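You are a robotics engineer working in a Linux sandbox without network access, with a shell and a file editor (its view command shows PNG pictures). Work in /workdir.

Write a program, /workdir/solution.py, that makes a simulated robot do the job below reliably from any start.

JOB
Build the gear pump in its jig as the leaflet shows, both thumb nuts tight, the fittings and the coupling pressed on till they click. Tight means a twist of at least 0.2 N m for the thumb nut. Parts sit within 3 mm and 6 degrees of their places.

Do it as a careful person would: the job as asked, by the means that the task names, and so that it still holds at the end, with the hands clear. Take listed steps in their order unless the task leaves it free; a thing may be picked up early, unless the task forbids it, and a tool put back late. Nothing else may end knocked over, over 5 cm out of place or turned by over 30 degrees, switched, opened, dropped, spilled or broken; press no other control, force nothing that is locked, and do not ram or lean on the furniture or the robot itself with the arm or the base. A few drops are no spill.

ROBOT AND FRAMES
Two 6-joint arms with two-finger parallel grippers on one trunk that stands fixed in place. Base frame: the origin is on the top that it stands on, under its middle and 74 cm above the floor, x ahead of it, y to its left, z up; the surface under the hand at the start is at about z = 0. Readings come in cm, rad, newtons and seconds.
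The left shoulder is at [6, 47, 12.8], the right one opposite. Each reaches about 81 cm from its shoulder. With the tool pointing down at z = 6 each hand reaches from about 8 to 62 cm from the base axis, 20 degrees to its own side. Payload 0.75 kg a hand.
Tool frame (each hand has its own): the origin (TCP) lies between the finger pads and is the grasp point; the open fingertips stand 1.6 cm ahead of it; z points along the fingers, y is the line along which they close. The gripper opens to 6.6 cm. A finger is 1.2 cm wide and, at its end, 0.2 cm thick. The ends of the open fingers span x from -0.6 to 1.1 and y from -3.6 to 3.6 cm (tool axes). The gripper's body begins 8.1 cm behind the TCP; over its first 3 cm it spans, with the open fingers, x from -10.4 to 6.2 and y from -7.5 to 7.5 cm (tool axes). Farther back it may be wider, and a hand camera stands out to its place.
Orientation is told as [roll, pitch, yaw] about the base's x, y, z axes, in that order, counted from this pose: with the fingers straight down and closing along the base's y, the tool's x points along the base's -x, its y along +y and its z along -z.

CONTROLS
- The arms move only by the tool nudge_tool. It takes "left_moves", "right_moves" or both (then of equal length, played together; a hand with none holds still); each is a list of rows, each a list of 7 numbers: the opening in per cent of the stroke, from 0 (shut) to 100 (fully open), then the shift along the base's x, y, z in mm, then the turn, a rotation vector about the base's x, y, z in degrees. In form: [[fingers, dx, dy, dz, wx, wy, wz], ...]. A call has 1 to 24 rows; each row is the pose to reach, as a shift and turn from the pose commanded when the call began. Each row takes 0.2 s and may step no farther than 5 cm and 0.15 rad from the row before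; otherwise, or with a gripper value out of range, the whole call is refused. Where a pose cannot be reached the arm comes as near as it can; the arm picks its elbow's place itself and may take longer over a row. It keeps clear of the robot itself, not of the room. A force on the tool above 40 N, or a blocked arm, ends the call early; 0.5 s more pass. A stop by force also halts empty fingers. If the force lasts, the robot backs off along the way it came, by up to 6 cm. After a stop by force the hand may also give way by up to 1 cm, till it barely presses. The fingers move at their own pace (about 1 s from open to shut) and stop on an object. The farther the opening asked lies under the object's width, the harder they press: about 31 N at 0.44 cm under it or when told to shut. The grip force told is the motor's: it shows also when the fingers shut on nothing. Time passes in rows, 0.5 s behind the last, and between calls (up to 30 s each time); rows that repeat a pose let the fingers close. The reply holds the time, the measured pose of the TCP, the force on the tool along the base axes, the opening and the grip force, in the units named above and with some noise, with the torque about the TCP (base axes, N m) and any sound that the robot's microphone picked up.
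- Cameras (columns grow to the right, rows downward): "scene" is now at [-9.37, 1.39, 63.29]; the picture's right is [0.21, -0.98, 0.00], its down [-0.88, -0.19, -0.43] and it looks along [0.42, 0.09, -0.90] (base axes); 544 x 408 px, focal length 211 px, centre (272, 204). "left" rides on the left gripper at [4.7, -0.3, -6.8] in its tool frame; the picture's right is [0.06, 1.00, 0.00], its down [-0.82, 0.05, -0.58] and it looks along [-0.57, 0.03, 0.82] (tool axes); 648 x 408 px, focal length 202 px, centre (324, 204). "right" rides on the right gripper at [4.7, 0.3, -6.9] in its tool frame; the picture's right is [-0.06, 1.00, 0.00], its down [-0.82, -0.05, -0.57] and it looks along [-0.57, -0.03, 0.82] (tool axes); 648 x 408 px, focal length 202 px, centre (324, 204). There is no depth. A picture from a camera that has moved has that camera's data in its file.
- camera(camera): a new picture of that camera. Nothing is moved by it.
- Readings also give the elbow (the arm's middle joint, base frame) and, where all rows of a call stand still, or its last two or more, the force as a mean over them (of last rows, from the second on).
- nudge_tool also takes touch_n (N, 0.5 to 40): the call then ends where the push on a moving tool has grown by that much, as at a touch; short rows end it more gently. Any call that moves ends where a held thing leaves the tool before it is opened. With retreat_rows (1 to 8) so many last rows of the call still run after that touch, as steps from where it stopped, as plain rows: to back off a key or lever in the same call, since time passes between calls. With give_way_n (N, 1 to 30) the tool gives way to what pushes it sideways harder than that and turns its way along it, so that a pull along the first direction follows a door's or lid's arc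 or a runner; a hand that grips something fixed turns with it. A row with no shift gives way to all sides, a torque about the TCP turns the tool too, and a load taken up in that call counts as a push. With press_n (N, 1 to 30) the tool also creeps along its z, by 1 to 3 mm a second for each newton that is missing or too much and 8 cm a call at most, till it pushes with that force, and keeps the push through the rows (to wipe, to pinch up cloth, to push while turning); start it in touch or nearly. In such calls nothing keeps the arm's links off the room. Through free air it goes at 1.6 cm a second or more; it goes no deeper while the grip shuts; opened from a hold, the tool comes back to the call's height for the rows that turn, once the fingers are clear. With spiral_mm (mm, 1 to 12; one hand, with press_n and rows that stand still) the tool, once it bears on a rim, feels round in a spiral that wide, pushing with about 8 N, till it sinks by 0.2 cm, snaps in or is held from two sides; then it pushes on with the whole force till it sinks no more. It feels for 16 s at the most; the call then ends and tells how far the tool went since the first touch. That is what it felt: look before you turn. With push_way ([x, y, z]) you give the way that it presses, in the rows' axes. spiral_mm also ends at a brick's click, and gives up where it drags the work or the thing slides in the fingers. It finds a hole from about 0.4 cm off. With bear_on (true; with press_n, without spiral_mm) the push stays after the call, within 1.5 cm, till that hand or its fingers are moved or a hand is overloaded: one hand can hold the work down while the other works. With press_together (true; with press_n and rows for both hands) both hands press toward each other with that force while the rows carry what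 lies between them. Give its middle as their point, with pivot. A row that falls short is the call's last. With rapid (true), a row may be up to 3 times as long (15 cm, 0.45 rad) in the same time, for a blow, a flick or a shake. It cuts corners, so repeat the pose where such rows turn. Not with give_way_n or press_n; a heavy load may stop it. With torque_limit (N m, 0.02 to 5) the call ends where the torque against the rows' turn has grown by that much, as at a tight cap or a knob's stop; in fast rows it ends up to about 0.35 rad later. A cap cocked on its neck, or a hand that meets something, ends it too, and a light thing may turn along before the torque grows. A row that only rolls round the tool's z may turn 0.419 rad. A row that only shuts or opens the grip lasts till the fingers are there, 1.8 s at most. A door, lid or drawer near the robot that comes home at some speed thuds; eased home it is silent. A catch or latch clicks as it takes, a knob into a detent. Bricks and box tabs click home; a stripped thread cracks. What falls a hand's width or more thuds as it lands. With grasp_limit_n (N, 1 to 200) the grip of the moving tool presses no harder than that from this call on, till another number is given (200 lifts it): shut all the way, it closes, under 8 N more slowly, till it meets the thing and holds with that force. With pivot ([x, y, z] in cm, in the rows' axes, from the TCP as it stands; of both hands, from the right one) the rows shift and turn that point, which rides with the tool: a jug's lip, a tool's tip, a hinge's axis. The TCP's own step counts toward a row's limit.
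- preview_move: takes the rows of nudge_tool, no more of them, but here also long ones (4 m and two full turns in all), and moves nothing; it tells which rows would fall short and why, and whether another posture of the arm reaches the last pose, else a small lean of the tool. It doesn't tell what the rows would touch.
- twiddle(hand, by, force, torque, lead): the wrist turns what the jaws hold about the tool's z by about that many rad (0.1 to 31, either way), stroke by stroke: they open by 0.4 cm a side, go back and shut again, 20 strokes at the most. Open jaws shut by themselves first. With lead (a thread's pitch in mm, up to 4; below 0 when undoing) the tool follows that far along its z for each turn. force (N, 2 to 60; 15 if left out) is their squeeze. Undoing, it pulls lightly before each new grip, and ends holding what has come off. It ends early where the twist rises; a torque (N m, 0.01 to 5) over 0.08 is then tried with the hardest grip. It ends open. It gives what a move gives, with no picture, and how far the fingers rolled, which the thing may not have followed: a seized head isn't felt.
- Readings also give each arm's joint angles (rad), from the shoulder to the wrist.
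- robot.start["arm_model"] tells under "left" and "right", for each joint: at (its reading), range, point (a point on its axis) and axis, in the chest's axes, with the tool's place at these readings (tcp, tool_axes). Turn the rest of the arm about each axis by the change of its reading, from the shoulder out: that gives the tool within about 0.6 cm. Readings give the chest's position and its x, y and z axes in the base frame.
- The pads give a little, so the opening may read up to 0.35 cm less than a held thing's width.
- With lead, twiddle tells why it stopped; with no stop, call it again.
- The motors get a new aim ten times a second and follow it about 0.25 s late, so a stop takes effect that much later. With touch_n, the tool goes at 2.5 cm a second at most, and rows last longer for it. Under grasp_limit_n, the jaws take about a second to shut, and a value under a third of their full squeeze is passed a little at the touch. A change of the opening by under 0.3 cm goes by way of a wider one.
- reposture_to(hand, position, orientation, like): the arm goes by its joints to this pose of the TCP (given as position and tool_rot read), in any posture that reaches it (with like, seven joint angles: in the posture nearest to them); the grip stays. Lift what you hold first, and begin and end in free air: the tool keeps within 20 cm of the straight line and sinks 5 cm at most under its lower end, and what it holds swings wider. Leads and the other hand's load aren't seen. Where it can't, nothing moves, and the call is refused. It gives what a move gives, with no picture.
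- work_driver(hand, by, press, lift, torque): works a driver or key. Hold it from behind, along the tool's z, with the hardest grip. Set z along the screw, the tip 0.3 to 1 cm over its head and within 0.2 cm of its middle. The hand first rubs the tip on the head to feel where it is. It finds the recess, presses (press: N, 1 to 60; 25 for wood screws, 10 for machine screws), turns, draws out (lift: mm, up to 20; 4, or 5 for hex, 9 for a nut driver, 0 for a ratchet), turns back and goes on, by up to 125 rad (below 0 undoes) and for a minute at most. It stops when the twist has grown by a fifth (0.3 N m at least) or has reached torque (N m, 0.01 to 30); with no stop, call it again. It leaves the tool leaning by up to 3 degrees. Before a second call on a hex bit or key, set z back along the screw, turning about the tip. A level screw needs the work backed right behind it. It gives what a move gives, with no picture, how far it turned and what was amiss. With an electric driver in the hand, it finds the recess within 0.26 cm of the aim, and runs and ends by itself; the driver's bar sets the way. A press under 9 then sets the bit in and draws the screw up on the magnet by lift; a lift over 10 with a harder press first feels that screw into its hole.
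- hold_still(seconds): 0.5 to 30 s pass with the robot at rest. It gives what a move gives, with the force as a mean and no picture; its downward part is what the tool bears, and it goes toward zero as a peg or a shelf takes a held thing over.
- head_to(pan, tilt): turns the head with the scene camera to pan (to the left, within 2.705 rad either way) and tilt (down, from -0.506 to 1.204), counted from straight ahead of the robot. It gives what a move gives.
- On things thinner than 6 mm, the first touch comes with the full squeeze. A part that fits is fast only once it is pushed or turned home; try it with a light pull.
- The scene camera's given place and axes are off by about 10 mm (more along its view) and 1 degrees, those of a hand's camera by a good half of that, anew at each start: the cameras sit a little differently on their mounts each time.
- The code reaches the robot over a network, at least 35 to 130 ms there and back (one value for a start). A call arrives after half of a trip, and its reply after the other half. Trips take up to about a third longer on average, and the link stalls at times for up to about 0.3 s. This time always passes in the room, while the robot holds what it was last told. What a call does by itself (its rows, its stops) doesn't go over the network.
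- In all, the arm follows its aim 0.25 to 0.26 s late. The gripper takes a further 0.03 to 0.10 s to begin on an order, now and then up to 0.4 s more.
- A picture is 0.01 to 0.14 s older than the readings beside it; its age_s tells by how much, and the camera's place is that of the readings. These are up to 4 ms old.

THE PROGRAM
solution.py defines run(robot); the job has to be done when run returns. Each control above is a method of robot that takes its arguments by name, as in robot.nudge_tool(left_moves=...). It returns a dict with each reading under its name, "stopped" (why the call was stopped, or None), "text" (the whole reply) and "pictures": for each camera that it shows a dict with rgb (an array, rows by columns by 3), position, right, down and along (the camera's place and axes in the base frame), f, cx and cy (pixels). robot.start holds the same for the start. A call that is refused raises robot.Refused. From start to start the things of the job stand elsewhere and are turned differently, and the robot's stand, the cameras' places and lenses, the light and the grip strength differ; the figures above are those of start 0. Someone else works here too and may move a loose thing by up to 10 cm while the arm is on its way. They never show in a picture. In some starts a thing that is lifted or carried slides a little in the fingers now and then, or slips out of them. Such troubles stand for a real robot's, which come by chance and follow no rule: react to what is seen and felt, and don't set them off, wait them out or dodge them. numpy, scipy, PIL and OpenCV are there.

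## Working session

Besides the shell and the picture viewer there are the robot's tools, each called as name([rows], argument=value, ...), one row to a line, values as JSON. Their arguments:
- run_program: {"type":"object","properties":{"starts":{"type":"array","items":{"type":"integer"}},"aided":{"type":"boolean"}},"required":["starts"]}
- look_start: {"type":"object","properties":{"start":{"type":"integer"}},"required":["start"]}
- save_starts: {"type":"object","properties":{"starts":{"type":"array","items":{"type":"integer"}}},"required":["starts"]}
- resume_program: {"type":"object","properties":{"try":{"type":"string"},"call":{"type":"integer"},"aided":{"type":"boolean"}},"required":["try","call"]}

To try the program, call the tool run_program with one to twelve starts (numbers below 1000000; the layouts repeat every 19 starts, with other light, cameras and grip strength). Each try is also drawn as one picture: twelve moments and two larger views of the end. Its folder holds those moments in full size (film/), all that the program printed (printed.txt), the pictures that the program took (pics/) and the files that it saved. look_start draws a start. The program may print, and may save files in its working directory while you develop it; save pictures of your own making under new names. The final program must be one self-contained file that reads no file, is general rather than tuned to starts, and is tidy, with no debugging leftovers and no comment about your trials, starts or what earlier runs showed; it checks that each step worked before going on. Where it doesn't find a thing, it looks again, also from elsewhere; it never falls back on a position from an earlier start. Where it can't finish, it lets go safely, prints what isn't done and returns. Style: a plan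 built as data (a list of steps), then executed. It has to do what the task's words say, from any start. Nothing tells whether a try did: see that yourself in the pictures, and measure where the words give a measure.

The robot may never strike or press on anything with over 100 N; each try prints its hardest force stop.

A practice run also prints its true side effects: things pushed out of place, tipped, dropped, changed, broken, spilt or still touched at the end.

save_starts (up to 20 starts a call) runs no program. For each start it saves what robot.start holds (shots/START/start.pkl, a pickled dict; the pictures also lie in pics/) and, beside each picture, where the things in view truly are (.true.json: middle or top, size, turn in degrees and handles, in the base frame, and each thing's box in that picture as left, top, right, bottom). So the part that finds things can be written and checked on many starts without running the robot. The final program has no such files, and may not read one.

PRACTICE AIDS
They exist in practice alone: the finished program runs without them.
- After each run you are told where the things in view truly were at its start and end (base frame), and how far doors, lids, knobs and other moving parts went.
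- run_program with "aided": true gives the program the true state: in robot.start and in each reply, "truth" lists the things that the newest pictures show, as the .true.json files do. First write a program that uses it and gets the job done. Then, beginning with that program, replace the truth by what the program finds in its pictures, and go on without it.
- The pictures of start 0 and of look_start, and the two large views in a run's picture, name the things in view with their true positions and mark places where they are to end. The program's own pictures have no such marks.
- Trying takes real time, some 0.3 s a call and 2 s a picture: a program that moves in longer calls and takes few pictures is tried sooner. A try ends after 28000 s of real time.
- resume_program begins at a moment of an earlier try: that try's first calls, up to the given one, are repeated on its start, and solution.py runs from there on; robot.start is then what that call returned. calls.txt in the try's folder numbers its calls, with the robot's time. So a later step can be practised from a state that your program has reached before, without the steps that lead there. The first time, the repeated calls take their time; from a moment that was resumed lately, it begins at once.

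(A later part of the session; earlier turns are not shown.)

```bash
cd /workdir; cat dev/src/c_parts.py
```

```text
# ---------------------------------------------------------------- the things on the bench

STUDS = [(0, 5.4), (0, -5.4)]
DOWEL_HOLES = [(1.6, 3.9), (1.6, -3.9)]
DRIVE_HOLE, IDLER_HOLE = (0, 1.52), (0, -1.52)
INLET_PORT, OUTLET_PORT = (-1.8, 0), (1.8, 0)
PLATE_TOP, BASE_TOP, HOUSING_TOP, COVER_TOP, STUD_TOP = 0.8, 3.0, 4.5, 5.7, 6.7
TOOTH = np.pi / 6


def jig_shape():
    """The jig with the pump's base in it. The dowel holes lie toward x."""
    shape = Shape(0.3).box(5, 11, 0, PLATE_TOP).box(2.7, 6.7, PLATE_TOP, BASE_TOP)
    shape.frame(5, 11, PLATE_TOP, side=-1, rim=1).frame(5, 11, 0, side=-1).frame(2.7, 6.7, BASE_TOP, side=1)
    for centre in STUDS:
        shape.post(0.42, BASE_TOP, STUD_TOP, centre)
    for centre in DOWEL_HOLES:
        shape.ring(0.49, BASE_TOP, centre, side=-1)
    for centre in (DRIVE_HOLE, IDLER_HOLE):
        shape.ring(0.59, BASE_TOP, centre, side=-1)
    return shape


def gear_shape(low):
    shape, top = Shape().post(1.75, low, low + 1.4), low + 1.4
    flank = np.array([(1.14, -0.17, top), (1.45, -0.18, top), (1.75, -0.05, top)])
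    corners = carry(about(Z, TOOTH * np.arange(12)), np.r_[flank, flank[::-1] * [1, -1, 1]]).reshape(-1, 3)
    for index in range(72):
        if index % 6 != 2:
            shape.line(corners[index - 72], corners[index - 71], side=1)
    return shape


def plate_shape(height):
    shape = Shape(0.2).box(2.7, 6.7, 0, height).frame(2.7, 6.7, height).frame(2.7, 6.7, 0)
    for centres, radius in ((STUDS, 0.53), (DOWEL_HOLES, 0.49)):
        for centre in centres:
            shape.ring(radius, height, centre)
    return shape


def housing_shape():
    shape = plate_shape(1.5)
    for centre in (DRIVE_HOLE, IDLER_HOLE):
        rim = Shape(0.2).ring(1.82, 1.5, centre).edges
        shape.edges = np.r_[shape.edges, rim[rim[:, 1] * centre[1] > 0.6]]
    return shape


def cover_shape():
    return plate_shape(1.2).ring(0.87, 1.2, DRIVE_HOLE).ring(0.59, 1.2, IDLER_HOLE).ring(0.56, 1.2, INLET_PORT)


def fitting_shape(stub):
    return Shape().drum(0.65, 0.8, 3.1, 0.18).drum(stub, 0, 0.9, 0.05, ends=[-1]).ring(0.42, 3.1)


def collar_shape(radius, neck, height, hole):
    shape = Shape().drum(radius, neck, height, 0.05, ends=[-1]).drum(0.8, 0, neck + 0.1, 0.05, ends=[-1])
    return shape.ring(radius - 0.02, height).ring(hole, height, side=-1)


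def rest_shape():
    shape, rib = Shape().box(4.5, 1.8, 0, 0.4).frame(4.5, 1.8, 0.4, side=1), Shape().box(0.6, 1.8, 0, 1.2)
    return shape.join(rib, pose(2.6 * X)).join(rib, pose(-2.6 * X))


def hull(corners):
    shape = Shape()
    shape.solids.append(Solid(corners))
    return shape


def hand_points(opening):
    """Points all over the gripper, in the tool frame."""
    points = [lattice((-3.2, 0, 3.2), np.linspace(-7.5, 7.5, 7), (-8.1, -11.5)),
              lattice((3.5, 6.3), (-1.3, 1.3), (-5.8, -8.5)),
              lattice((-10.4, -8, -5), (-2.5, 0, 2.5), (-10, -12.5, -15)),
              circle(3.5, -16, count=8), circle(3.5, -21, count=8)]
    for z in (1.85, 1.4, 0.9, 0.3, -0.4, -1.2, -2, -3, -4, -5.5):
        back, front, inner, outer = (np.interp(-z, (-1.9, 2, 4, 5.5), values) for values in (
            (-0.2, -1.6, -2.3, -2.9), (0.8, 1.6, 3.3, 3.8), (0, 0.4, 0.6, 0.75), (0.2, 1.85, 2.8, 3.3)))
        sides = opening / 2 + np.linspace(inner, outer, 2 if z > 0 else 3)
        points.append(lattice(np.linspace(back, front, 4), np.r_[sides, -sides], [z]))
    return np.concatenate(points)


def clearance(poses, points, obstacles, enough=4.0):
    """For each pose, how far the points that it carries stay from the (shape, pose) obstacles."""
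    world = carry(poses, points)
    least = np.full(world.shape[:-1], float(enough))
    for shape, T in obstacles:
        corners = carry(T, shape.corners)
        near = ((world > corners.min(0) - enough) & (world < corners.max(0) + enough)).all(-1)
        if near.any():
            least[near] = np.minimum(least[near], shape.distance(carry(inv(T), world[near])))
    return least.min(-1)


def round_marks(paint, z, inner, outer):
    """Paint that shows on these circles, and not on those."""
    return [(paint, np.concatenate([circle(radius, z, count=12) for radius in radii]), weight)
            for radii, weight in ((inner, 1), (outer, -1))]


def border(half_x, half_y, z, centre=(0, 0)):
    return Shape(min(half_x, half_y, 2) / 2).frame(half_x, half_y, z, centre=centre, trim=0).edges[:, :3]


def box_marks(paint, half_x, half_y, z, weight=1.0):
    return [(paint, border(half_x - 0.5, half_y - 0.5, z), weight), (paint, border(half_x + 0.8, half_y + 0.8, z), -weight)]


@dataclass(eq=False)
class Kind:
    """A sort of thing. Its frame has its origin under its middle and z up, as it is fitted."""
    name: str
    shape: Shape
    marks: list                 # (paint, points at one height, weight)
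    turns: int = 24             # in how many ways round it is the same; 24 if it is round
    width: float = 0.0          # between the fingers
    grip: float = 0.0           # how high on it they pinch
    bearings: tuple = (0,)      # how the tool may be turned to it about z
    steepest: float = 0.53      # how far the tool may lean

    def __post_init__(self):
        self.height = self.shape.corners[:, 2].max()
        self.spins = about(Z, np.arange(self.turns) * 2 * np.pi / self.turns)
        self.round = self.turns == 24
        self.middle = np.array([0, 0, self.height / 2])

    def rests(self):
        """The poses other than upright in which it can lie on the bench, with its middle over the origin."""
        corners = self.shape.corners
        radii = norm(corners[:, :2])
        outline = ConvexHull(np.c_[np.r_[radii, -radii], np.tile(corners[:, 2], 2)])
        lengths = norm(np.diff(outline.points[outline.simplices], axis=1))[:, 0]
        angles = {round(np.arctan2(out, -up), 1) for (out, up, _), length in zip(outline.equations, lengths) if out > -0.01 and length > 0.9}
        poses = [about(Y, min(angle, np.pi) if angle < 3.05 else np.pi) @ pose(-self.middle) for angle in sorted(angles) if angle > 0.1]
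        return [pose(-carry(T, corners)[:, 2].min() * Z) @ T for T in poses]


@dataclass(eq=False)
class Thing:
    kind: Kind
    pose: np.ndarray            # on the bench, or in the tool frame while it is held
    doubt: np.ndarray           # the covariance of that pose
    holder: object = None       # the arm that holds it
    fitted: bool = False


MAST = hull(np.r_[circle(2.8, 12), circle(2.8, 50, (-10, 0))]).post(5.5, 0, 3).post(4.3, 0, 14)
ARM_FOOT = Shape().post(12, 0, 2.5).post(8, 0, 16)
JIG = jig_shape()
STAND = Kind("jig", JIG, box_marks("black", 5, 11, PLATE_TOP, 0.7) + box_marks("steel", 2.7, 6.7, BASE_TOP, 0.3), 2)
LEAFLET = Kind("leaflet", hull(np.r_[lattice((0, 19.3), (-21, 21), [0]), lattice([13.4], (-21, 21), [26.5])]),
               [("steel", lattice([1], range(-20, 21), [2]), 0.6), ("steel", lattice([1], (-23, -22, 22, 23), [2]), -0.1),
                ("mat", lattice([-1], range(-20, 21), [0]), 0.4)], 1)
CARTON = Kind("carton", Shape().box(7, 10, 0, 11), box_marks("bronze", 7, 10, 11), 2)
SHAFT_BLOCK = Kind("shaft block", Shape().box(8.8, 2.3, 0, 1.8).frame(8.8, 2.3, 1.8, side=1), box_marks("white", 8.8, 2.3, 1.8), 2)
FITTING_BLOCK = Kind("fitting block", Shape().box(7, 2.3, 0, 1.8).frame(7, 2.3, 1.8, side=1), box_marks("white", 7, 2.3, 1.8), 2)
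REST = Kind("ribbed rest", rest_shape(), box_marks("white", 4.5, 1.8, 0.5), 2)

CROSSWISE = (np.pi / 2, -np.pi / 2)
LABELS = [("red", border(0.3, 0.6, 1.2, (1.8, -1.9)), 0.5), ("blue", border(0.3, 0.5, 1.2, (-1.8, -1.8)), 0.3)]
AXLE = Kind("idler axle", Shape().drum(0.5, 0, 3.8, 0.15).ring(0.38, 3.79, side=1), round_marks("steel", 3.8, [0.2], [1.1]), 24, 1.0, 2.7)
DOWEL = Kind("dowel", Shape().drum(0.4, 0, 3.6, 0.12, side=-1), round_marks("black", 3.2, [0.2], [1.1]), 24, 0.8, 2.6)
DRIVE_GEAR = Kind("drive gear", gear_shape(1.1).drum(0.5, 0, 6.2, 0.15), round_marks("steel", 2.5, [0.8, 1.1], [2.3]), 12, 1.0, 4.6, (0, TOOTH / 2))
IDLER_GEAR = Kind("idler gear", gear_shape(0).ring(0.52, 1.4, side=-1), round_marks("bronze", 1.4, [0.9, 1.3], [2.3]), 12, 3.4, 0.7, (TOOTH / 2,), 0.36)
HOUSING = Kind("housing", housing_shape(), box_marks("blue", 2.7, 6.7, 1.5), 1, 5.4, 0.75, CROSSWISE)
COVER = Kind("cover", cover_shape(), box_marks("steel", 2.7, 6.7, 1.2, 0.6) + LABELS, 1, 5.4, 0.6, CROSSWISE)
WASHER = Kind("washer", Shape().drum(1.0, 0, 0.3, 0.05).ring(0.46, 0.3), round_marks("steel", 0.3, [0.75], [1.5]), 24, 2.0, 0.1, steepest=0.36)
BUSH = Kind("bush", collar_shape(1.1, 1.0, 2.0, 0.52), round_marks("bronze", 2.0, [0.8], [1.8]), 24, 2.2, 1.5)
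NUT = Kind("thumb nut", collar_shape(1.33, 1.2, 2.4, 0.44), round_marks("brass", 2.4, [0.9], [2.0]), 24, 2.66, 1.7)
INLET = Kind("inlet fitting", fitting_shape(0.49), round_marks("blue", 2.3, [0.45], [1.4]), 24, 1.3, 2.2)
OUTLET = Kind("outlet fitting", fitting_shape(0.39), round_marks("red", 2.3, [0.45], [1.4]), 24, 1.3, 2.2)
COUPLING = Kind("coupling", Shape().drum(1.24, 0, 3.0, 0.09), round_marks("orange", 3.0, [0.4, 0.9], [2.0]), 24, 2.5, 2.2)
```

```bash
cd /workdir; cat dev/src/d_arm.py dev/src/e_bench.py
```

```text
# ---------------------------------------------------------------- an arm

JOINT_LOW = np.array([-2.9, -1.2, 0.5, -2.0, 0.35, -2.95])
JOINT_HIGH = np.array([2.9, 1.35, 2.75, 2.0, 2.14, 2.95])
STIFFNESS = np.array([290, 290, 400, 40, 40, 40])    # N m per rad
ERROR_SPREAD = np.r_[[0.04] * 6, [0.25] * 3, [0.01] * 3, [0.08] * 3, [0.006] * 3]
STROKE = 6.6


class Arm:
    """One arm with its gripper and camera.

    Joint values are: heading, upper arm, elbow, forearm roll, wrist pitch, tool roll, as read.
    `errors` (joint zeros, shoulder pose, tool pose) turn these into the true pose of the tool.
    """

    def __init__(self, robot, side):
        self.robot, self.side = robot, side
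        model = robot.start["arm_model"][side]
        points = np.array(model["point"] + [model["tcp"]])[[1, 3, 5, 7]]
        self.shoulder = points[0] + robot.start["chest position"]
        self.links = norm(np.diff(points, axis=0))
        self.errors, self.offsets = np.zeros(18), [np.zeros(6)]
        self.take(robot.start)
        self.aim, self.ways, self.grip = self.joints, np.zeros(6), 100.0
        self.lens = robot.start["pictures"][side]
        self.told_mount = inv(self.told) @ camera_pose(self.lens)
        self.mount = self.told_mount

    def chain(self, q):
        a, b, c, d, e, f = np.moveaxis(q, -1, 0)
        upper, fore, hand = (along(Z, length) for length in self.links)
        return (pose(self.shoulder) @ about(Z, a) @ about(Y, b) @ upper @ about(Y, c) @ fore
                @ about(Z, d) @ about(Y, e) @ about(Z, f) @ hand)

    def unchain(self, T):
        upper, fore, hand = self.links
        wrist = origin(T) - hand * T[..., :3, 2] - self.shoulder
        a = np.arctan2(wrist[..., 1], wrist[..., 0])
        c = np.arccos(np.clip((norm(wrist) ** 2 - upper ** 2 - fore ** 2) / (2 * upper * fore), -1, 1))
        b = np.arctan2(norm(wrist[..., :2]), wrist[..., 2]) - np.arctan2(fore * np.sin(c), upper + fore * np.cos(c))
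        M = about(Y, -b - c) @ about(Z, -a) @ T
        return np.stack([a, b, c, np.arctan2(M[..., 1, 2], M[..., 0, 2]), tilt(M), np.arctan2(M[..., 2, 1], -M[..., 2, 0])], -1)

    def footing(self, errors):
        return pose(self.shoulder + errors[6:9], errors[9:12]) @ pose(-self.shoulder)

    def tool_at(self, q, errors=None):
        errors = self.errors if errors is None else errors
        return self.footing(errors) @ self.chain(q + errors[:6]) @ pose(errors[12:15], errors[15:])

    def joints_for(self, T):
        errors = self.errors
        return self.unchain(inv(self.footing(errors)) @ T @ inv(pose(errors[12:15], errors[15:]))) - errors[:6]

    def room(self, q):
        """How far the joints stay from their limits; below 0 where the arm cannot go."""
        room = np.minimum(q - JOINT_LOW, JOINT_HIGH - q).min(-1)
        return np.minimum(room, q[..., 2] + self.errors[2] - 0.4)

    def friction(self, q):
        """How far each joint's aim leads it before it moves; the shoulder's grows with the reach."""
        reach = self.links[0] * np.sin(q[1]) + self.links[1] * np.sin(q[1] + q[2])
        return np.array([2.5, np.interp(reach, (16, 38, 56), (9, 18, 21)), 5, 2.5, 3.5, 3]) * 1e-3

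    @property
    def tool(self):
        return self.tool_at(self.joints)

    def take(self, reply):
        T = pose(reply[self.side + "_position"])
        T[:3, :3] = Rotation.from_euler("xyz", reply[self.side + "_tool_rot"]).as_matrix()
        self.told = T @ DOWN
        self.joints = self.unchain(self.told @ moved(pose(), np.median(self.offsets, 0)))
        self.opening = reply[self.side + "_gripper_width"]
        self.reply = reply
        return reply

    def send(self, rows, **options):
        rows = [[float(self.grip), *(10 * row[:3]).tolist(), *np.degrees(row[3:]).tolist()] for row in rows]
        return self.take(self.robot.nudge_tool(**{self.side + "_moves": rows}, **options))

    def follow(self, path, **options):
        """Go through these joint values, leading each joint by its friction. False if cut short."""
        ways, mark, aims = self.ways, self.joints, [self.aim]
        lead = self.aim - mark - ways * self.friction(mark)
        for q in path:
            going = np.abs(q - mark) > 0.0008
            ways, mark = np.where(going, np.sign(q - mark), ways), np.where(going, q, mark)
            aim = q + lead + ways * self.friction(q)
            step = gap(self.chain(aims[-1]), self.chain(aim))
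            aims += list(np.linspace(aims[-1], aim, int(max(norm(step[:3]) / 4.6, norm(step[3:]) / 0.14)) + 2)[1:])
        aims = np.array(aims)
        for first in range(0, len(aims) - 1, 24):
            poses = self.chain(aims[first:first + 25])
            reply = self.send(gap(poses[0], poses[1:]), **options)
            if reply["stopped"] or any("out of reach" in key for key in reply):
                self.aim, self.ways = self.joints, np.zeros(6)
                return False
        self.aim, self.ways = aims[-1], ways
        return True

    def swing(self, *goals):
        """Go by the joints through these values, easing into the last."""
        path, start = [], self.joints
        for goal in goals:
            poses = self.chain(np.linspace(start, goal, 9))
            steps = gap(poses[:-1], poses[1:])
            count = int(8 * max(norm(steps[:, :3]).max() / 4.2, norm(steps[:, 3:]).max() / 0.13)) + 1
            path += list(np.linspace(start, goal, count + 1)[1:])
            start = goal
        last = path[-2] if len(path) > 1 else self.joints
        return self.follow(path[:-1] + [last + share * (start - last) for share in (0.65, 0.9, 1)])

    def line(self, goal, pace=1.5, **options):
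        """Go straight to this true pose, by at most pace per row."""
        start = self.tool
        change = gap(start, goal)
        count = int(max(norm(change[:3]) / pace, norm(change[3:]) / 0.1)) + 1
        shares = np.r_[np.arange(1, count), count - 0.3, count] / count
        return self.follow(self.joints_for(moved(start, np.outer(shares, change))), **options)

    def lower(self, goal, steer=True, push=0.55):
        """Go down to goal in steps, or till the aim is that far beyond what holds the tool up.

        Returns how far above goal the tool stays. Without steer it keeps its own line.
        """
        rest, owed, left = self.aim - self.joints, 0.0, gap(goal, self.tool)[2]
        while left > 0.08 and owed < push:
            step = 0.3 if owed else min(left, 0.7)
            going = self.line(pose((left - step) * Z) @ goal if steer else pose(-step * Z) @ self.tool, 0.35)
            progress, left = left - gap(goal, self.tool)[2], gap(goal, self.tool)[2]
            if not going:
                return left
            owed = owed + step - progress if progress < 0.5 * step else 0.0
            rest = rest if owed else self.aim - self.joints
        if owed:
            self.shove(self.joints + rest - self.aim)
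        return left

    def settle(self, goal, point, within=0.05, tries=3):
        """Trim the joints till a point of the tool is over where the goal has it. Returns its miss."""
        spot, scale = pose(point), 1 / np.array([within, within, 0.3, 0.015, 0.015, 0.012])
        choices = lattice(*[(0, 1)] * 6)[1:]
        for attempt in range(tries + 1):
            here = self.tool @ spot
            miss = gap(here, goal @ spot)
            if attempt == tries or max(norm(miss[:2]) / within, *np.abs(miss * scale)[3:]) < 1:
                return miss
            wanted = miss * scale * [1, 1, 0, 1, 1, 1]
            slopes = (gap(here, self.tool_at(self.joints + 1e-4 * np.eye(6)) @ spot) / 1e-4 * scale).T
            steps = np.linalg.pinv(slopes * choices[:, None]) @ wanted
            doubt = choices * (0.001 + 0.4 * self.friction(self.joints) * np.abs(np.sign(steps) - self.ways))
            cost = ((steps @ slopes.T - wanted) ** 2).sum(1) + doubt ** 2 @ (slopes ** 2).sum(0)
            step = steps[np.argmin(cost)]
            self.follow([self.joints + 0.7 * step, self.joints + step])

    def shove(self, *changes, **options):
        """Move the aim by these changes of the joints, whether or not the arm can follow."""
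        poses = self.chain(self.aim + np.r_[np.zeros((1, 6)), changes])
        self.aim = self.aim + changes[-1]
        return self.send(gap(poses[0], poses[1:]), **options)

    def bend(self, force, point):
        """How far the aim must lead the joints for a point of the tool to press down with that force."""
        heights = origin(self.tool_at(self.joints + 1e-4 * np.eye(7, 6)) @ pose(point))[:, 2]
        return -force * (heights[:6] - heights[6]) / 1e-2 / STIFFNESS

    def set_opening(self, width, **options):
        self.grip = float(np.clip(100 * width / STROKE, 0, 100))
        return self.send(np.zeros((2, 6)), **options)

    def look(self):
        picture = self.robot.camera(camera=self.side)["pictures"][self.side]
        told = camera_pose(picture) @ inv(self.told_mount)
        self.offsets.append(gap(pose(), inv(self.told) @ told))
        self.joints = self.unchain(told)
        view = View(picture, self.tool @ self.mount, [(fingers(self.opening), self.tool)])
        view.joints = self.joints
        return view

    def find_mount(self, pictures):
        """Learn where the camera truly sits from pictures of the open fingers."""
        views, shape = [View(picture, self.told_mount) for picture in pictures], fingers(STROKE)
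        shape.solids, covariance = [], spread((0.45, 0.4, 0.6), 0.007)
        scores = [contrast(view, shape, pose(), 2.5) for view in views]
        start = climb(lambda poses: np.mean([score(poses) for score in scores], 0), pose(), covariance)
        found = fit(views, shape, pose(), covariance, start, (6, 4, 3, 2, 1.5))
        self.mount = inv(found.pose) @ self.told_mount
        return found.support > 0.6


# ---------------------------------------------------------------- the bench

class Bench:
    """The robot's arms and what it knows of the things before it."""

    def __init__(self, robot):
        self.robot = robot
        self.arms = [Arm(robot, side) for side in ("left", "right")]
        self.furniture = [(MAST, pose())] + [(ARM_FOOT, pose(arm.shoulder * [1, 1, 0])) for arm in self.arms]
        self.jig = pose()
        self.sightings = []
        self.scenery = []
        self.things = []

    def standing(self, but=None):
        return [(thing.kind.shape, thing.pose) for thing in self.things if thing is not but and not thing.holder]

    def carried(self, arm):
        return [(thing.kind.shape, thing.pose) for thing in self.things if thing.holder is arm]

    def obstacles(self, but=None):
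        return self.furniture + [(JIG, self.jig)] + self.standing(but)

    # ------------------------------------------------------------ getting about

    def raised(self, arm, q, height):
        """Joints that hold the tool as q does but that high, nearer to the shoulder if need be."""
        T = arm.tool_at(q)
        inward = unit((arm.shoulder - origin(T)) * [1, 1, 0])
        poses = pose(Z * max(0, height - T[2, 3]) + np.outer(np.arange(14), inward)) @ T
        options = arm.joints_for(poses)
        good = (arm.room(options) > 0) & (np.abs(options[:, 5] - q[5]) < 1)
        return options[np.argmax(good)] if good.any() else q

    def travel(self, arm, goal):
        """Go to these joint values by the shortest of a few routes that keeps clear of everything."""
        points = np.concatenate([hand_points(arm.opening)[::2]] + [carry(T, shape.corners) for shape, T in self.carried(arm)])
        obstacles, start = self.obstacles(), arm.joints

        def leeway(joints):
            poses = arm.tool_at(joints)
            return np.minimum(clearance(poses, points, obstacles), carry(poses, points)[..., 2].min(-1))

        routes = [[goal]]
        for height in (12, 16, 21):
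            up, over = self.raised(arm, start, height), self.raised(arm, goal, height)
            middle = (up + over) / 2
            inner = arm.joints_for(pose(np.r_[24, arm.shoulder[1] * 0.4, height + 3]) @ DOWN)
            routes += [[up, goal], [over, goal], [up, over, goal], [up, np.r_[inner[:5], middle[5]], over, goal]]
        ends, merits = leeway(np.array([start, goal])), []
        for route in routes:
            stops = [start, *route]
            joints = np.concatenate([np.linspace(a, b, 3 + int(25 * np.abs(b - a).max())) for a, b in zip(stops, stops[1:])])
            way = origin(arm.tool_at(joints))
            wanted = np.minimum(ends[0] + 0.3 * norm(way - way[0]), ends[1] + 0.3 * norm(way - way[-1])) - 0.2
            merits.append((leeway(joints) - np.minimum(wanted, 3)).min())
            if merits[-1] >= 0:
                break
        if not arm.swing(*routes[np.argmax(merits)]):
            raise Trouble(f"the {arm.side} arm was stopped on its way")

    def park(self, arm):
        goal = arm.joints_for(pose((33, arm.shoulder[1], 25)) @ DOWN)
        if np.abs(goal - arm.joints)[:5].max() > 0.15:
            self.travel(arm, np.r_[goal[:5], np.clip(arm.joints[5], -1.6, 1.6)])

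    def take_turn(self, arm):
        for other in self.arms:
            if other is not arm:
                self.park(other)
        return arm

    # ------------------------------------------------------------ calibration

    def jig_misses(self, arm, joints, seen, values):
        """How far the jig, seen from the tool at these joints, lies from where the values have it."""
        return gap(pose((*values[18:20], 0), Z * values[20]), arm.tool_at(joints, values[:18]) @ seen)

    def jig_slopes(self, arm, joints, seen):
        values = np.r_[arm.errors, self.jig[:2, 3], heading(self.jig)]
        misses = self.jig_misses(arm, joints, seen, values)
        slopes = [self.jig_misses(arm, joints, seen, values + 1e-5 * step) - misses for step in np.eye(21)]
        return misses, np.stack(slopes, -1) / 1e-5

    def learn(self, arm, view, found):
        """Add a sighting of the jig and work out both arms' errors and the jig's place anew."""
        blur = spread(0.05, 0.002)
        weight = inv(np.eye(6) + found.information @ blur) @ found.information
        self.sightings.append((arm, view.joints, inv(view.camera @ inv(arm.mount)) @ found.pose, weight))
        prior = np.r_[ERROR_SPREAD, ERROR_SPREAD, 3, 3, 0.3] ** -2.0
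        for _ in range(3):
            normal = np.diag(prior)
            pull = -prior * np.r_[self.arms[0].errors, self.arms[1].errors, 0, 0, 0]
            for index, each in enumerate(self.arms):
                own = [sighting[1:] for sighting in self.sightings if sighting[0] is each]
                if own:
                    joints, seen, weights = map(np.array, zip(*own))
                    misses, slopes = self.jig_slopes(each, joints, seen)
                    weights = weights / (1 + np.einsum("ni,nij,nj->n", misses, weights, misses) / 30)[:, None, None] ** (_ > 1)
                    columns = np.r_[18 * index + np.arange(18), 36, 37, 38]
                    normal[np.ix_(columns, columns)] += np.einsum("nia,nij,njb->ab", slopes, weights, slopes, optimize=True)
                    pull[columns] -= np.einsum("nia,nij,nj->a", slopes, weights, misses)
            change = np.linalg.solve(normal, pull)
            for index, each in enumerate(self.arms):
                each.errors = each.errors + change[18 * index:18 * index + 18]
            self.jig = moved(self.jig, np.r_[change[36:38], 0, 0, 0, change[38]])
        self.covariance = inv(normal)

    def doubt(self, arm):
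        """The covariance of this arm's errors and of the jig's place."""
        if not self.sightings:
            return np.diag(np.r_[ERROR_SPREAD, 1.5, 1.5, 0.05] ** 2)
        columns = np.r_[18 * self.arms.index(arm) + np.arange(18), 36, 37, 38]
        return self.covariance[np.ix_(columns, columns)]

    def outlooks(self, arm):
        """Joints from which this arm's camera has the whole jig in sight."""
        random, count = np.random.default_rng(0), 2500
        places = origin(self.jig) + random.uniform((-24, -30, 13), (10, 30, 22), (count, 3))
        poses = pose(places, random.uniform(-0.4, 0.4, (count, 3)) * [1, 1, 0]) @ about(Z, random.uniform(-np.pi, np.pi, count)) @ DOWN
        joints = arm.joints_for(poses)
        keep = (arm.room(joints) > 0.05) & (np.abs(joints[:, 3]) < 0.7) & (norm(places - origin(self.jig)) < 30)
        poses, joints = poses[keep], joints[keep]
        marks = carry(inv(poses) @ self.jig, lattice((-4, 0, 4), (-9, -3, 3, 9), [1.5]))
        view = View(arm.lens, arm.mount, [(fingers(STROKE), pose())])
        seen = view.sees(marks.reshape(-1, 3)).reshape(len(poses), -1).mean(1)
        keep = (seen > 0.9) & (clearance(poses, hand_points(STROKE)[::2], self.obstacles(), 5) > 4.5)
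        return joints[keep]

    def calibrate(self, arm, looks=7):
        """Look at the jig from the places that tell most about the arm's errors. Returns the views."""
        joints, views = self.outlooks(self.take_turn(arm)), []
        blur, done = spread(0.08, 0.004), 0
        for _ in range(2 * looks):
            poses = arm.tool_at(joints)
            slopes = self.jig_slopes(arm, joints, inv(poses) @ self.jig)[1]
            gain = np.linalg.slogdet(slopes @ self.doubt(arm) @ np.swapaxes(slopes, 1, 2) + blur)[1]
            gain -= 0.25 * np.abs(joints - arm.joints).max(1)
            if not done:
                gain = -norm((origin(poses @ arm.mount) - origin(self.jig))[:, :2])
            choice = np.argmax(gain)
            self.travel(arm, joints[choice])
            joints = np.delete(joints, choice, 0)
            view = arm.look()
            slopes = self.jig_slopes(arm, view.joints, inv(arm.tool) @ self.jig)[1]
            covariance = slopes @ self.doubt(arm) @ slopes.T + 2 * blur
            start = climb(contrast(view, JIG, self.jig, 6 if not done else 3), self.jig, covariance, count=400 if done else 1500)
            found = fit([view], JIG, self.jig, 4 * covariance, start, (6, 4, 3, 2, 1.5))
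            if found.support > 0.55 and found.count > 100:
                self.learn(arm, view, found)
                views.append(view)
                done += 1
            if done == looks:
                return views
        raise Trouble(f"the {arm.side} camera could not make out the jig")
```

```bash
cd /workdir; cat dev/src/f_finding.py dev/src/g_handling.py dev/src/h_job.py
```

```text
# ---------------------------------------------------------------- finding things

CELL = 0.25
CELLS = lattice(np.arange(-8, 72, CELL), np.arange(-56, 56, CELL), [0]).reshape(320, 448, 3)
ROUGH = spread((0.6, 0.6, 0.15), (0.004, 0.004, 0.07))     # how well a chart tells a pose
JITTER = spread(0.04, 0.002)                                # what one move adds to the doubt of a pose
WARM, GREY = {"red", "orange", "bronze", "brass"}, {"steel", "white"}


class Chart:
    """Several views of the bench laid over each other, with what is known blanked out."""

    def __init__(self, views, furniture):
        self.views = views
        self.clear = [(~view.covered(view.blockers + furniture, 4)).astype(np.float32) for view in views]
        self.paints = [dict(view.paints) for view in views]

    def blank(self, kind, T):
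        """Take the paints of this thing out of the pictures."""
        paints = {paint for paint, _, _ in kind.marks} | GREY
        paints |= WARM if paints & WARM else set()
        for view, own in zip(self.views, self.paints):
            margin = 1 + int(0.5 * view.focal / norm(origin(T) - origin(view.camera)))
            free = ~view.covered([(kind.shape, T)], min(margin, 8))
            for paint in own if kind is LEAFLET else paints:
                own[paint] = own[paint] * free

    def layer(self, paint, z, slack):
        """How much of a paint shows at each cell of that height, or within slack cells of it."""
        total, weights = 0.0, 0.02
        for view, clear, paints in zip(self.views, self.clear, self.paints):
            back = inv(view.camera)
            plane = np.c_[back[:3, 1] * CELL, back[:3, 0] * CELL, carry(back, CELLS[0, :1] + z * Z)[0]]
            warp = np.array([[view.focal, 0, view.centre[0]], [0, view.focal, view.centre[1]], [0, 0, 1]]) @ plane
            weight, values = (cv2.warpPerspective(image, warp, CELLS.shape[1::-1], flags=cv2.INTER_LINEAR | cv2.WARP_INVERSE_MAP)
                              for image in (clear, paints[paint].astype(np.float32)))
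            sight = origin(view.camera) - z * Z - CELLS[::4, ::4]
            sharpness = (sight @ view.camera[:3, 2] < -1) * np.clip(sight[..., 2] * 600 / norm(sight) ** 3, 0, 1)
            weight *= cv2.resize(sharpness, CELLS.shape[1::-1])
            total, weights = total + weight * cv2.dilate(values, np.ones((2 * slack + 1,) * 2)), weights + weight
        return total / weights

    def spot(self, kind, allowed, foot=0.0):
        """The best score and pose for a kind that stands on the allowed cells."""
        slight, stride, edge = kind.shape.corners[:, 0].max() < 0.7, 1 if kind.turns > 2 else 2, 100
        layers = [np.pad(self.layer(paint, foot + spots[0, 2], int(slight and weight > 0)), edge) for paint, spots, weight in kind.marks]
        cells, allowed, best = CELLS[::stride, ::stride], allowed[::stride, ::stride], (-9.0, pose())
        for angle in [0.0] if kind.turns > 2 else np.radians(np.arange(0, 360 / kind.turns, 4)):
            scores = np.where(allowed, 0, -9).astype(np.float32)
            for layer, (_, spots, weight) in zip(layers, kind.marks):
                for row, column in np.rint(carry(about(Z, angle), spots)[:, :2] / CELL).astype(int) + edge:
                    scores += weight / len(spots) * layer[row:row + CELLS.shape[0]:stride, column:column + CELLS.shape[1]:stride]
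            scores = cv2.blur(scores, (3, 3)) if slight else scores
            cell = np.unravel_index(np.argmax(scores), scores.shape)
            if scores[cell] > best[0]:
                best = (scores[cell], pose(cells[cell] + foot * Z, angle * Z))
        return best


def cells_of(shape, T, margin=0.0, z=0.3):
    return shape.distance(carry(inv(T), CELLS + z * Z)) < margin


class Finder(Bench):

    def overview(self):
        """A picture from the head, with both arms out of the way."""
        for arm in self.arms:
            self.park(arm)
        self.robot.head_to(pan=0.0, tilt=1.1)
        picture = self.robot.camera(camera="scene")["pictures"]["scene"]
        return View(picture, camera_pose(picture))

    def floor(self):
        """The cells on which a loose thing may stand."""
        free = (CELLS[..., 0] > -6) & (CELLS[..., 0] < 62) & (np.abs(CELLS[..., 1]) < 50)
        for shape, T in self.furniture:
            free &= ~cells_of(shape, T, -0.3, 1.0)
        return free & ~cells_of(JIG, self.jig, 0, 2.0)

    def rough_out(self, scene):
        """Find the jig and what stands tall from the head's picture."""
        chart = Chart([scene], self.furniture)
        score, self.jig = chart.spot(STAND, self.floor() & (np.abs(CELLS[..., 1]) < 30))
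        if score < 0.4:
            raise Trouble("the jig is not to be seen")
        self.jig = self.jig @ about(Z, wrapped(heading(self.jig), np.pi) - heading(self.jig))
        chart.blank(STAND, self.jig)
        for kind in (LEAFLET, CARTON):
            score, T = chart.spot(kind, CELLS[..., 0] > self.jig[0, 3] + 6)
            if score > 0.3:
                self.furniture.append((kind.shape, T))
                self.scenery.append((kind, T))
                chart.blank(kind, T)

    def true_up(self, scene):
        """Correct the head camera's pose by the jig, whose place the hands have measured."""
        covariance = spread(1.0, 0.015)
        start = climb(contrast(scene, JIG, self.jig, 2), self.jig, covariance, count=1000)
        found = fit([scene], JIG, self.jig, covariance, start, (3, 2, 1.5))
        if found.support > 0.5:
            scene.camera = self.jig @ inv(found.pose) @ scene.camera
        return scene

    def take_stock(self, views, kinds):
        """Find one thing for each of these kinds in the views. Returns the kinds that did not show."""
        chart, free, missing = Chart(views, self.furniture[:3]), self.floor(), []
        for kind, T in [(STAND, self.jig), *self.scenery] + [(thing.kind, thing.pose) for thing in self.things if not thing.holder]:
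            chart.blank(kind, T)
        for kind in kinds:
            homes = [thing.pose for thing in self.things if thing.kind is {DOWEL: SHAFT_BLOCK, WASHER: REST}.get(kind)]
            if kind is WASHER and homes:
                score, T = 1, homes[0] @ pose((2.6 * (-1) ** sum(thing.kind is kind for thing in self.things), 0, 1.2))
            elif kind is DOWEL and homes:
                score, T = chart.spot(kind, cells_of(SHAFT_BLOCK.shape, homes[0], -0.8, 0.9), 0.5)
            else:
                score, T = chart.spot(kind, free)
            if score > 0.3:
                self.things.append(Thing(kind, T, ROUGH))
                chart.blank(kind, T)
            else:
                missing.append(kind)
        return missing

    def survey(self, kinds):
        scene, views = self.overview(), []
        self.rough_out(scene)
        for arm in self.arms:
            arm.find_mount([arm.lens])
            views += self.calibrate(arm)
        views = self.sweep(CELLS[::12, ::12][self.floor()[::12, ::12]], views, 6)
        return self.take_stock(views + [self.true_up(scene)], kinds)

    def guesses(self, thing):
        """The poses, with their doubts, that a thing may have that is only roughly known."""
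        kind, T = thing.kind, thing.pose
        poses = [T @ about(Z, angle) for angle in {1: (0, np.pi), 12: TOOTH * np.arange(3) / 3}.get(kind.turns, [0])]
        if JIG.distance(origin(inv(self.jig) @ T) + 0.4 * Z) < 0.8 and T[2, 3] < 0.3:
            poses += [pose(PLATE_TOP * Z) @ each for each in poses]
        return poses

    def measure(self, view, thing):
        """Refine a standing thing's pose by this view; False if it is not there."""
        others = self.obstacles(thing)
        poses = self.guesses(thing) if thing.doubt is ROUGH else [thing.pose]
        found, merit = max((recognise(view, thing.kind, T, thing.doubt + JITTER, others) for T in poses), key=lambda pair: pair[1])
        if merit > 0.4:
            thing.pose, thing.doubt = found.pose, found.covariance
        return merit > 0.4

    def sweep(self, spots, views, looks):
        """Add pictures from the hands to the views till these spots are well seen."""
        random, count = np.random.default_rng(len(views)), 500

        def sharpness(cameras, lens):
            local = carry(inv(cameras), spots)
            heights = origin(cameras)[..., 2:]
            seen = lens.read(~lens.covered(lens.blockers, 4), lens.project(carry(lens.camera, local))) * (local[..., 2] > 1)
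            return seen * np.minimum(heights * 800 / norm(local) ** 3, 1)

        options = []
        for arm in self.arms:
            places = spots[random.integers(len(spots), size=count)] + random.uniform((-12, -12, 15), (12, 12, 24), (count, 3))
            poses = pose(places, random.uniform(-0.4, 0.4, (count, 3)) * [1, 1, 0]) @ about(Z, random.uniform(-np.pi, np.pi, count)) @ DOWN
            joints = arm.joints_for(poses)
            keep = (arm.room(joints) > 0.05) & (np.abs(joints[:, 3]) < 0.7)
            keep[keep] = clearance(poses[keep], hand_points(STROKE)[::2], self.obstacles(), 5) > 4.5
            lens = View(arm.lens, arm.mount, [(fingers(STROKE), pose())])
            options.append((arm, joints[keep], sharpness(poses[keep] @ arm.mount, lens)))
        seen, chosen = sum((sharpness(view.camera, view) for view in views), np.zeros(len(spots))), []
        for _ in range(looks):
            gains = [(np.exp(-seen) * (1 - np.exp(-gain))).sum(-1) for _, _, gain in options]
            side = np.argmax([gain.max(initial=0) for gain in gains])
            if len(gains[side]):
                arm, joints, gain = options[side]
                chosen.append((side, joints[np.argmax(gains[side])]))
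                seen = seen + gain[np.argmax(gains[side])]
        for side, joints in sorted(chosen, key=lambda choice: (choice[0], choice[1][5])):
            arm = self.take_turn(self.arms[side])
            arm.grip = 100.0
            self.travel(arm, joints)
            views.append(arm.look())
        return views


# ---------------------------------------------------------------- picking and placing

PINCH = np.array([0.3, 0, 1.55])    # where the fingers hold a thing, in the tool frame
RELAY = 9.0                         # the strain that makes it worth putting a thing down on the way


@dataclass
class Hold:
    """A way to take a thing from where it is to where it is to be."""
    arm: Arm
    take: np.ndarray    # the tool's pose at either end
    put: np.ndarray
    goal: np.ndarray    # the thing's pose at the end
    strain: float


class Handler(Finder):

    def strain(self, arm, poses, opening, width, obstacles):
        """How awkward each of these poses of the tool is; infinite where it cannot be had."""
        joints = arm.joints_for(poses)
        room = np.minimum(arm.room(joints), arm.room(arm.joints_for(pose(3.5 * Z) @ poses)) + 0.05)
        good = (room > 0.04) & (poses[..., 2, 2] < -0.5)
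        points, shut = hand_points(min(opening, STROKE)), hand_points(width)
        points = np.r_[points, shut[shut[:, 2] > 0]]
        clear = np.minimum(clearance(poses[good], points, obstacles, 1.2), carry(poses[good], points[points[:, 2] < 0])[..., 2].min(-1))
        strains = np.full(good.shape, np.inf)
        strains[good] = (3 * (1.2 - clear) ** 2 + 60 * np.maximum(0.2 - clear, 0) + 6 * np.maximum(0.3 - room[good], 0)
                         + joints[good][:, 3] ** 2 + 0.05 * np.abs(joints[good][:, 5]))
        return strains

    def best_hold(self, thing, start, goal, arms, steepest):
        """The least awkward way to take the thing from start to goal, leaning no more than steepest there."""
        kind, obstacles, holds = thing.kind, self.obstacles(thing), []
        bearings, leans = lattice(kind.bearings, np.radians(np.arange(-180, 180, 7.5))).T
        grasps = pose(kind.grip * Z) @ about(Z, bearings) @ about(Y, leans) @ DOWN @ pose(-PINCH)
        ends = [T @ kind.spins @ grasps[:, None] for T in (start, goal)]
        leans = [np.pi - tilt(poses) for poses in ends]
        fair = (leans[0].min(1) < (kind.steepest if tilt(start) < 0.1 and tilt(goal) < 0.1 else 1)) & (leans[1].min(1) < steepest)
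        for arm in arms:
            strains = [self.strain(arm, poses[fair], kind.width + gape, kind.width, obstacles)
                       + lean[fair] + 3 * lean[fair] ** 2 + 30 * poses[fair][..., 2, 1] ** 2
                       for poses, gape, lean in zip(ends, (1.8, 0.8), leans)]
            totals = strains[0].min(1) + strains[1].min(1)
            if np.isfinite(totals).any():
                best = np.argmin(totals)
                holds.append(Hold(arm, *(poses[fair][best, np.argmin(strain[best])] for poses, strain in zip(ends, strains)), goal, totals[best]))
        return min(holds, key=lambda hold: hold.strain, default=Hold(None, start, goal, goal, np.inf))

    def free_spots(self, thing):
        """A few places on the bench with room for a hand, where both arms come."""
        spots = lattice(np.arange(12, 44, 2), np.arange(-24, 25, 2), [0])
        size = norm(thing.kind.shape.corners[:, :2]).max()
        room = clearance(pose(spots), np.array([[0, 0, 0.3], [0, 0, 2]]), self.obstacles(thing), size + 5) - size
        reach = np.max([norm((spots - arm.shoulder)[:, :2]) for arm in self.arms], 0)
        merit, chosen = room - 0.4 * np.maximum(reach - 54, 0) - 0.02 * norm(spots - origin(thing.pose)), []
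        for _ in range(3):
            chosen.append(spots[np.argmax(merit)])
            merit[norm(spots - chosen[-1]) < 5] = -np.inf
        return chosen

    def next_hold(self, thing, goal, steepest):
        """The hold that takes the thing to goal, or else to a place from which that is easier."""
        kind = thing.kind
        best = self.best_hold(thing, thing.pose, goal, self.arms, steepest)
        least = best.strain
        if least < RELAY:
            return best
        if tilt(thing.pose) > 2.4:
            rests = [about(Z, yaw) @ T for T in kind.rests()[:1] for yaw in np.arange(4) * np.pi / 2]
        else:
            rests = about(Z, np.arange(4) * np.pi / 2 if kind.turns == 1 else [0.0])
        for spot in self.free_spots(thing):
            for T in pose(spot) @ np.array(rests):
                first = self.best_hold(thing, thing.pose, T, self.arms, 1.0)
                if first.strain + RELAY - 2 < least:
                    total = first.strain + RELAY - 2 + (self.best_hold(thing, T, goal, self.arms, steepest).strain if tilt(T) < 0.1 else 0)
                    if total < least:
                        best, least = first, total
        if least > 60:
            raise Trouble(f"no hand can bring the {kind.name} to its place")
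        return best

    def reach_up(self, arm, T, *rises):
        """Joints for T raised by the first of these heights that the arm can reach."""
        joints = arm.joints_for(along(Z, rises) @ T)
        return joints[np.argmax(arm.room(joints) > 0)]

    def first_look(self, arm, thing, take, over):
        """Look at the thing from above the grasp, and from another side than the grasp itself will."""
        shifts = lattice((-3.5, -2, 0), (-2.5, 0, 2.5), (-4, -2.5, -1))
        poses = pose(over * Z) @ take @ pose(shifts)
        joints, middle = arm.joints_for(poses), carry(thing.pose, thing.kind.middle[None])[0]
        rows = View(arm.lens, pose()).project(carry(inv(poses @ arm.mount), middle[None]))[:, 0, 1]
        parallax = norm(unit(origin(poses @ arm.mount) - middle) - unit(origin(take @ arm.mount) - middle))
        merit = (parallax - 0.03 * shifts[:, 2] - 0.02 * np.maximum(65 - rows, 0) - 9 * (arm.room(joints) < 0)
                 - 0.06 * np.abs(shifts[:, 1]) + clearance(poses, hand_points(STROKE)[::2], self.obstacles(), 2))
        self.travel(arm, joints[np.argmax(merit)])
        return arm.look()

    def pick(self, thing, hold, steepest, rise):
        """Look at the thing, grasp it and lift it that far. Returns the hold as it came out."""
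        kind, arm = thing.kind, self.take_turn(hold.arm)
        over = carry(thing.pose, kind.shape.corners)[:, 2].max() - carry(hold.take, PINCH[None])[0, 2] + 1.3
        arm.grip = min(100 * (kind.width + 1.8) / STROKE, 100)
        if not self.measure(self.first_look(arm, thing, hold.take, over), thing):
            raise Lost(thing)
        hold, before = self.best_hold(thing, thing.pose, hold.goal, [arm], steepest), thing.pose
        if hold.strain > 40:
            raise Trouble(f"the {arm.side} hand cannot take the {kind.name} as it lies")
        self.travel(arm, self.reach_up(arm, hold.take, over + 1.5, over + 0.5))
        arm.line(pose(over * Z) @ hold.take)
        if not self.measure(arm.look(), thing):
            raise Lost(thing)
        take = self.tool_for(kind, inv(hold.take) @ before, thing.pose, hold.take)
        take[2, 3] += max(0.06 - carry(take, hand_points(kind.width))[:, 2].min(), 0)
        arm.line(pose(0.7 * Z) @ take, 0.8)
        arm.settle(take, PINCH, 0.1, 2)
        if arm.lower(take) < 0.3:
            arm.set_opening(0)
        if abs(arm.opening - kind.width + 0.15) > 0.35:
            self.withdraw(arm, kind.width + 1.8, over)
            thing.doubt = ROUGH
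            raise Trouble(f"the fingers missed the {kind.name}")
        held = inv(arm.tool) @ thing.pose
        held[1, 3] -= carry(held, kind.grip * Z[None])[0, 1]
        doubt = turned(thing.doubt, inv(arm.tool)) + spread((0.04, 0.03, 0.04), (0.01, 0.015, 0.02))
        thing.holder, thing.pose, thing.doubt = arm, held, doubt
        arm.line(pose(rise * Z) @ arm.tool, 0.8)
        return hold

    def tool_for(self, kind, held, goal, near):
        """The tool's pose, turned much as near is, at which a thing held so is at goal."""
        if kind.round:
            now = near @ held
            return moved(now, np.r_[origin(goal) - origin(now), np.cross(now[:3, 2], goal[:3, 2])]) @ inv(held)
        poses = goal @ kind.spins @ inv(held)
        return poses[np.argmin(norm(gap(near, poses)[:, 3:]))]

    def measure_held(self, view, thing):
        """Refine a held thing's pose by this view."""
        tool = thing.holder.tool
        doubt = turned(thing.doubt + spread((0.04, 0.01, 0.04), (0.003, 0.01, 0.005)), tool)
        found, merit = recognise(view, thing.kind, tool @ thing.pose, doubt)
        thing.pose, thing.doubt = inv(tool) @ found.pose, turned(found.covariance, inv(tool))

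    def withdraw(self, arm, opening, rise):
        arm.set_opening(opening)
        arm.line(pose(rise * Z) @ arm.tool, 1.0)

    def let_go(self, thing):
        arm = thing.holder
        thing.holder, thing.pose, thing.doubt = None, arm.tool @ thing.pose, spread(0.12, 0.02)
        top = carry(thing.pose, thing.kind.shape.corners)[:, 2].max()
        self.withdraw(arm, thing.kind.width + 0.8, top - carry(arm.tool, PINCH[None])[0, 2] + 2)

    def set_down(self, thing, hold):
        """Put the held thing on the bench."""
        arm = thing.holder
        self.travel(arm, self.reach_up(arm, self.tool_for(thing.kind, thing.pose, hold.goal, hold.put), 3, 2))
        self.measure_held(arm.look(), thing)
        goal = self.tool_for(thing.kind, thing.pose, hold.goal, hold.put)
        arm.line(pose(0.8 * Z) @ goal, 0.8)
        arm.lower(pose(-0.6 * Z) @ goal, push=0.3)
        self.let_go(thing)
        thing.pose, thing.doubt = self.tool_for(thing.kind, pose(), pose(origin(thing.pose) * [1, 1, 0] + hold.goal[2, 3] * Z) @ pose(-origin(hold.goal)) @ hold.goal, thing.pose), ROUGH


# ---------------------------------------------------------------- the job

@dataclass
class Step:
    """Fit a part of this kind. Heights are those of its underside, in the jig's frame."""
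    kind: Kind
    place: tuple
    seat: float         # where it ends
    entry: float        # where its close fit begins
    clear: float        # above which it meets nothing
    finish: str = "rest"


class Builder(Handler):

    def fitted(self, kind):
        return [thing for thing in self.things if thing.fitted and thing.kind is kind]

    def sight_jig(self, view, arm):
        """Where the jig lies as the arm reckons at this moment."""
        shape = Shape().join(JIG, pose())
        for thing in self.things:
            if thing.fitted:
                shape.join(thing.kind.shape, inv(self.jig) @ thing.pose, edges=thing.kind in (HOUSING, COVER))
        others = [(thing.kind.shape, arm.tool @ thing.pose if thing.holder else thing.pose) for thing in self.things if not thing.fitted]
        found = fit([view], shape, self.jig, spread(0.1, 0.005), others=others)
        return found.pose if found.support > 0.4 else self.jig

    def seat_of(self, step, jig):
        """The pose in which the step leaves its part."""
        turn = 0.0
        if step.kind is IDLER_GEAR:
            turn = TOOTH / 2 - heading(inv(jig) @ self.fitted(DRIVE_GEAR)[0].pose)
        return jig @ pose((*step.place, step.seat), turn * Z)

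    def line_up(self, thing, step, put, height):
        """Hold the part that high over its place and look at both. Returns the tool's pose for its seat."""
        arm = thing.holder
        view = arm.look()
        self.measure_held(view, thing)
        jig = self.sight_jig(view, arm)
        if step.kind is IDLER_GEAR:
            mate = self.fitted(DRIVE_GEAR)[0]
            found = fit([view], mate.kind.shape, jig @ inv(self.jig) @ mate.pose, spread(0.05, (0.01, 0.01, 0.03)), others=[(thing.kind.shape, arm.tool @ thing.pose)])
            mate.pose = self.jig @ inv(jig) @ found.pose
        return self.tool_for(thing.kind, thing.pose, jig @ inv(self.jig) @ self.seat_of(step, self.jig), put)

    def insert(self, thing, step, put):
        """Lower the held part to its seat. Returns how far above it the part stays."""
        arm, entry, clear = thing.holder, step.entry - step.seat, step.clear - step.seat
        target = self.tool_for(thing.kind, thing.pose, self.seat_of(step, self.jig), put)
        self.travel(arm, self.reach_up(arm, target, clear + 2.5, clear + 1.6))
        arm.line(pose((clear + 1.2) * Z) @ target, 0.8)
        target = self.line_up(thing, step, put, clear + 1.2)
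        if clear > entry:
            arm.lower(pose((clear + 0.4) * Z) @ target)
            arm.settle(target, origin(thing.pose), 0.07)
        arm.lower(pose((entry + 0.45) * Z) @ target)
        target = self.line_up(thing, step, put, entry + 0.45)
        arm.settle(target, origin(thing.pose))
        if arm.lower(pose(max(entry - 0.4, 0) * Z) @ target) < 0.15:
            arm.lower(pose(-0.15 * Z) @ target, steer=False)
        return gap(target, arm.tool)[2]
```

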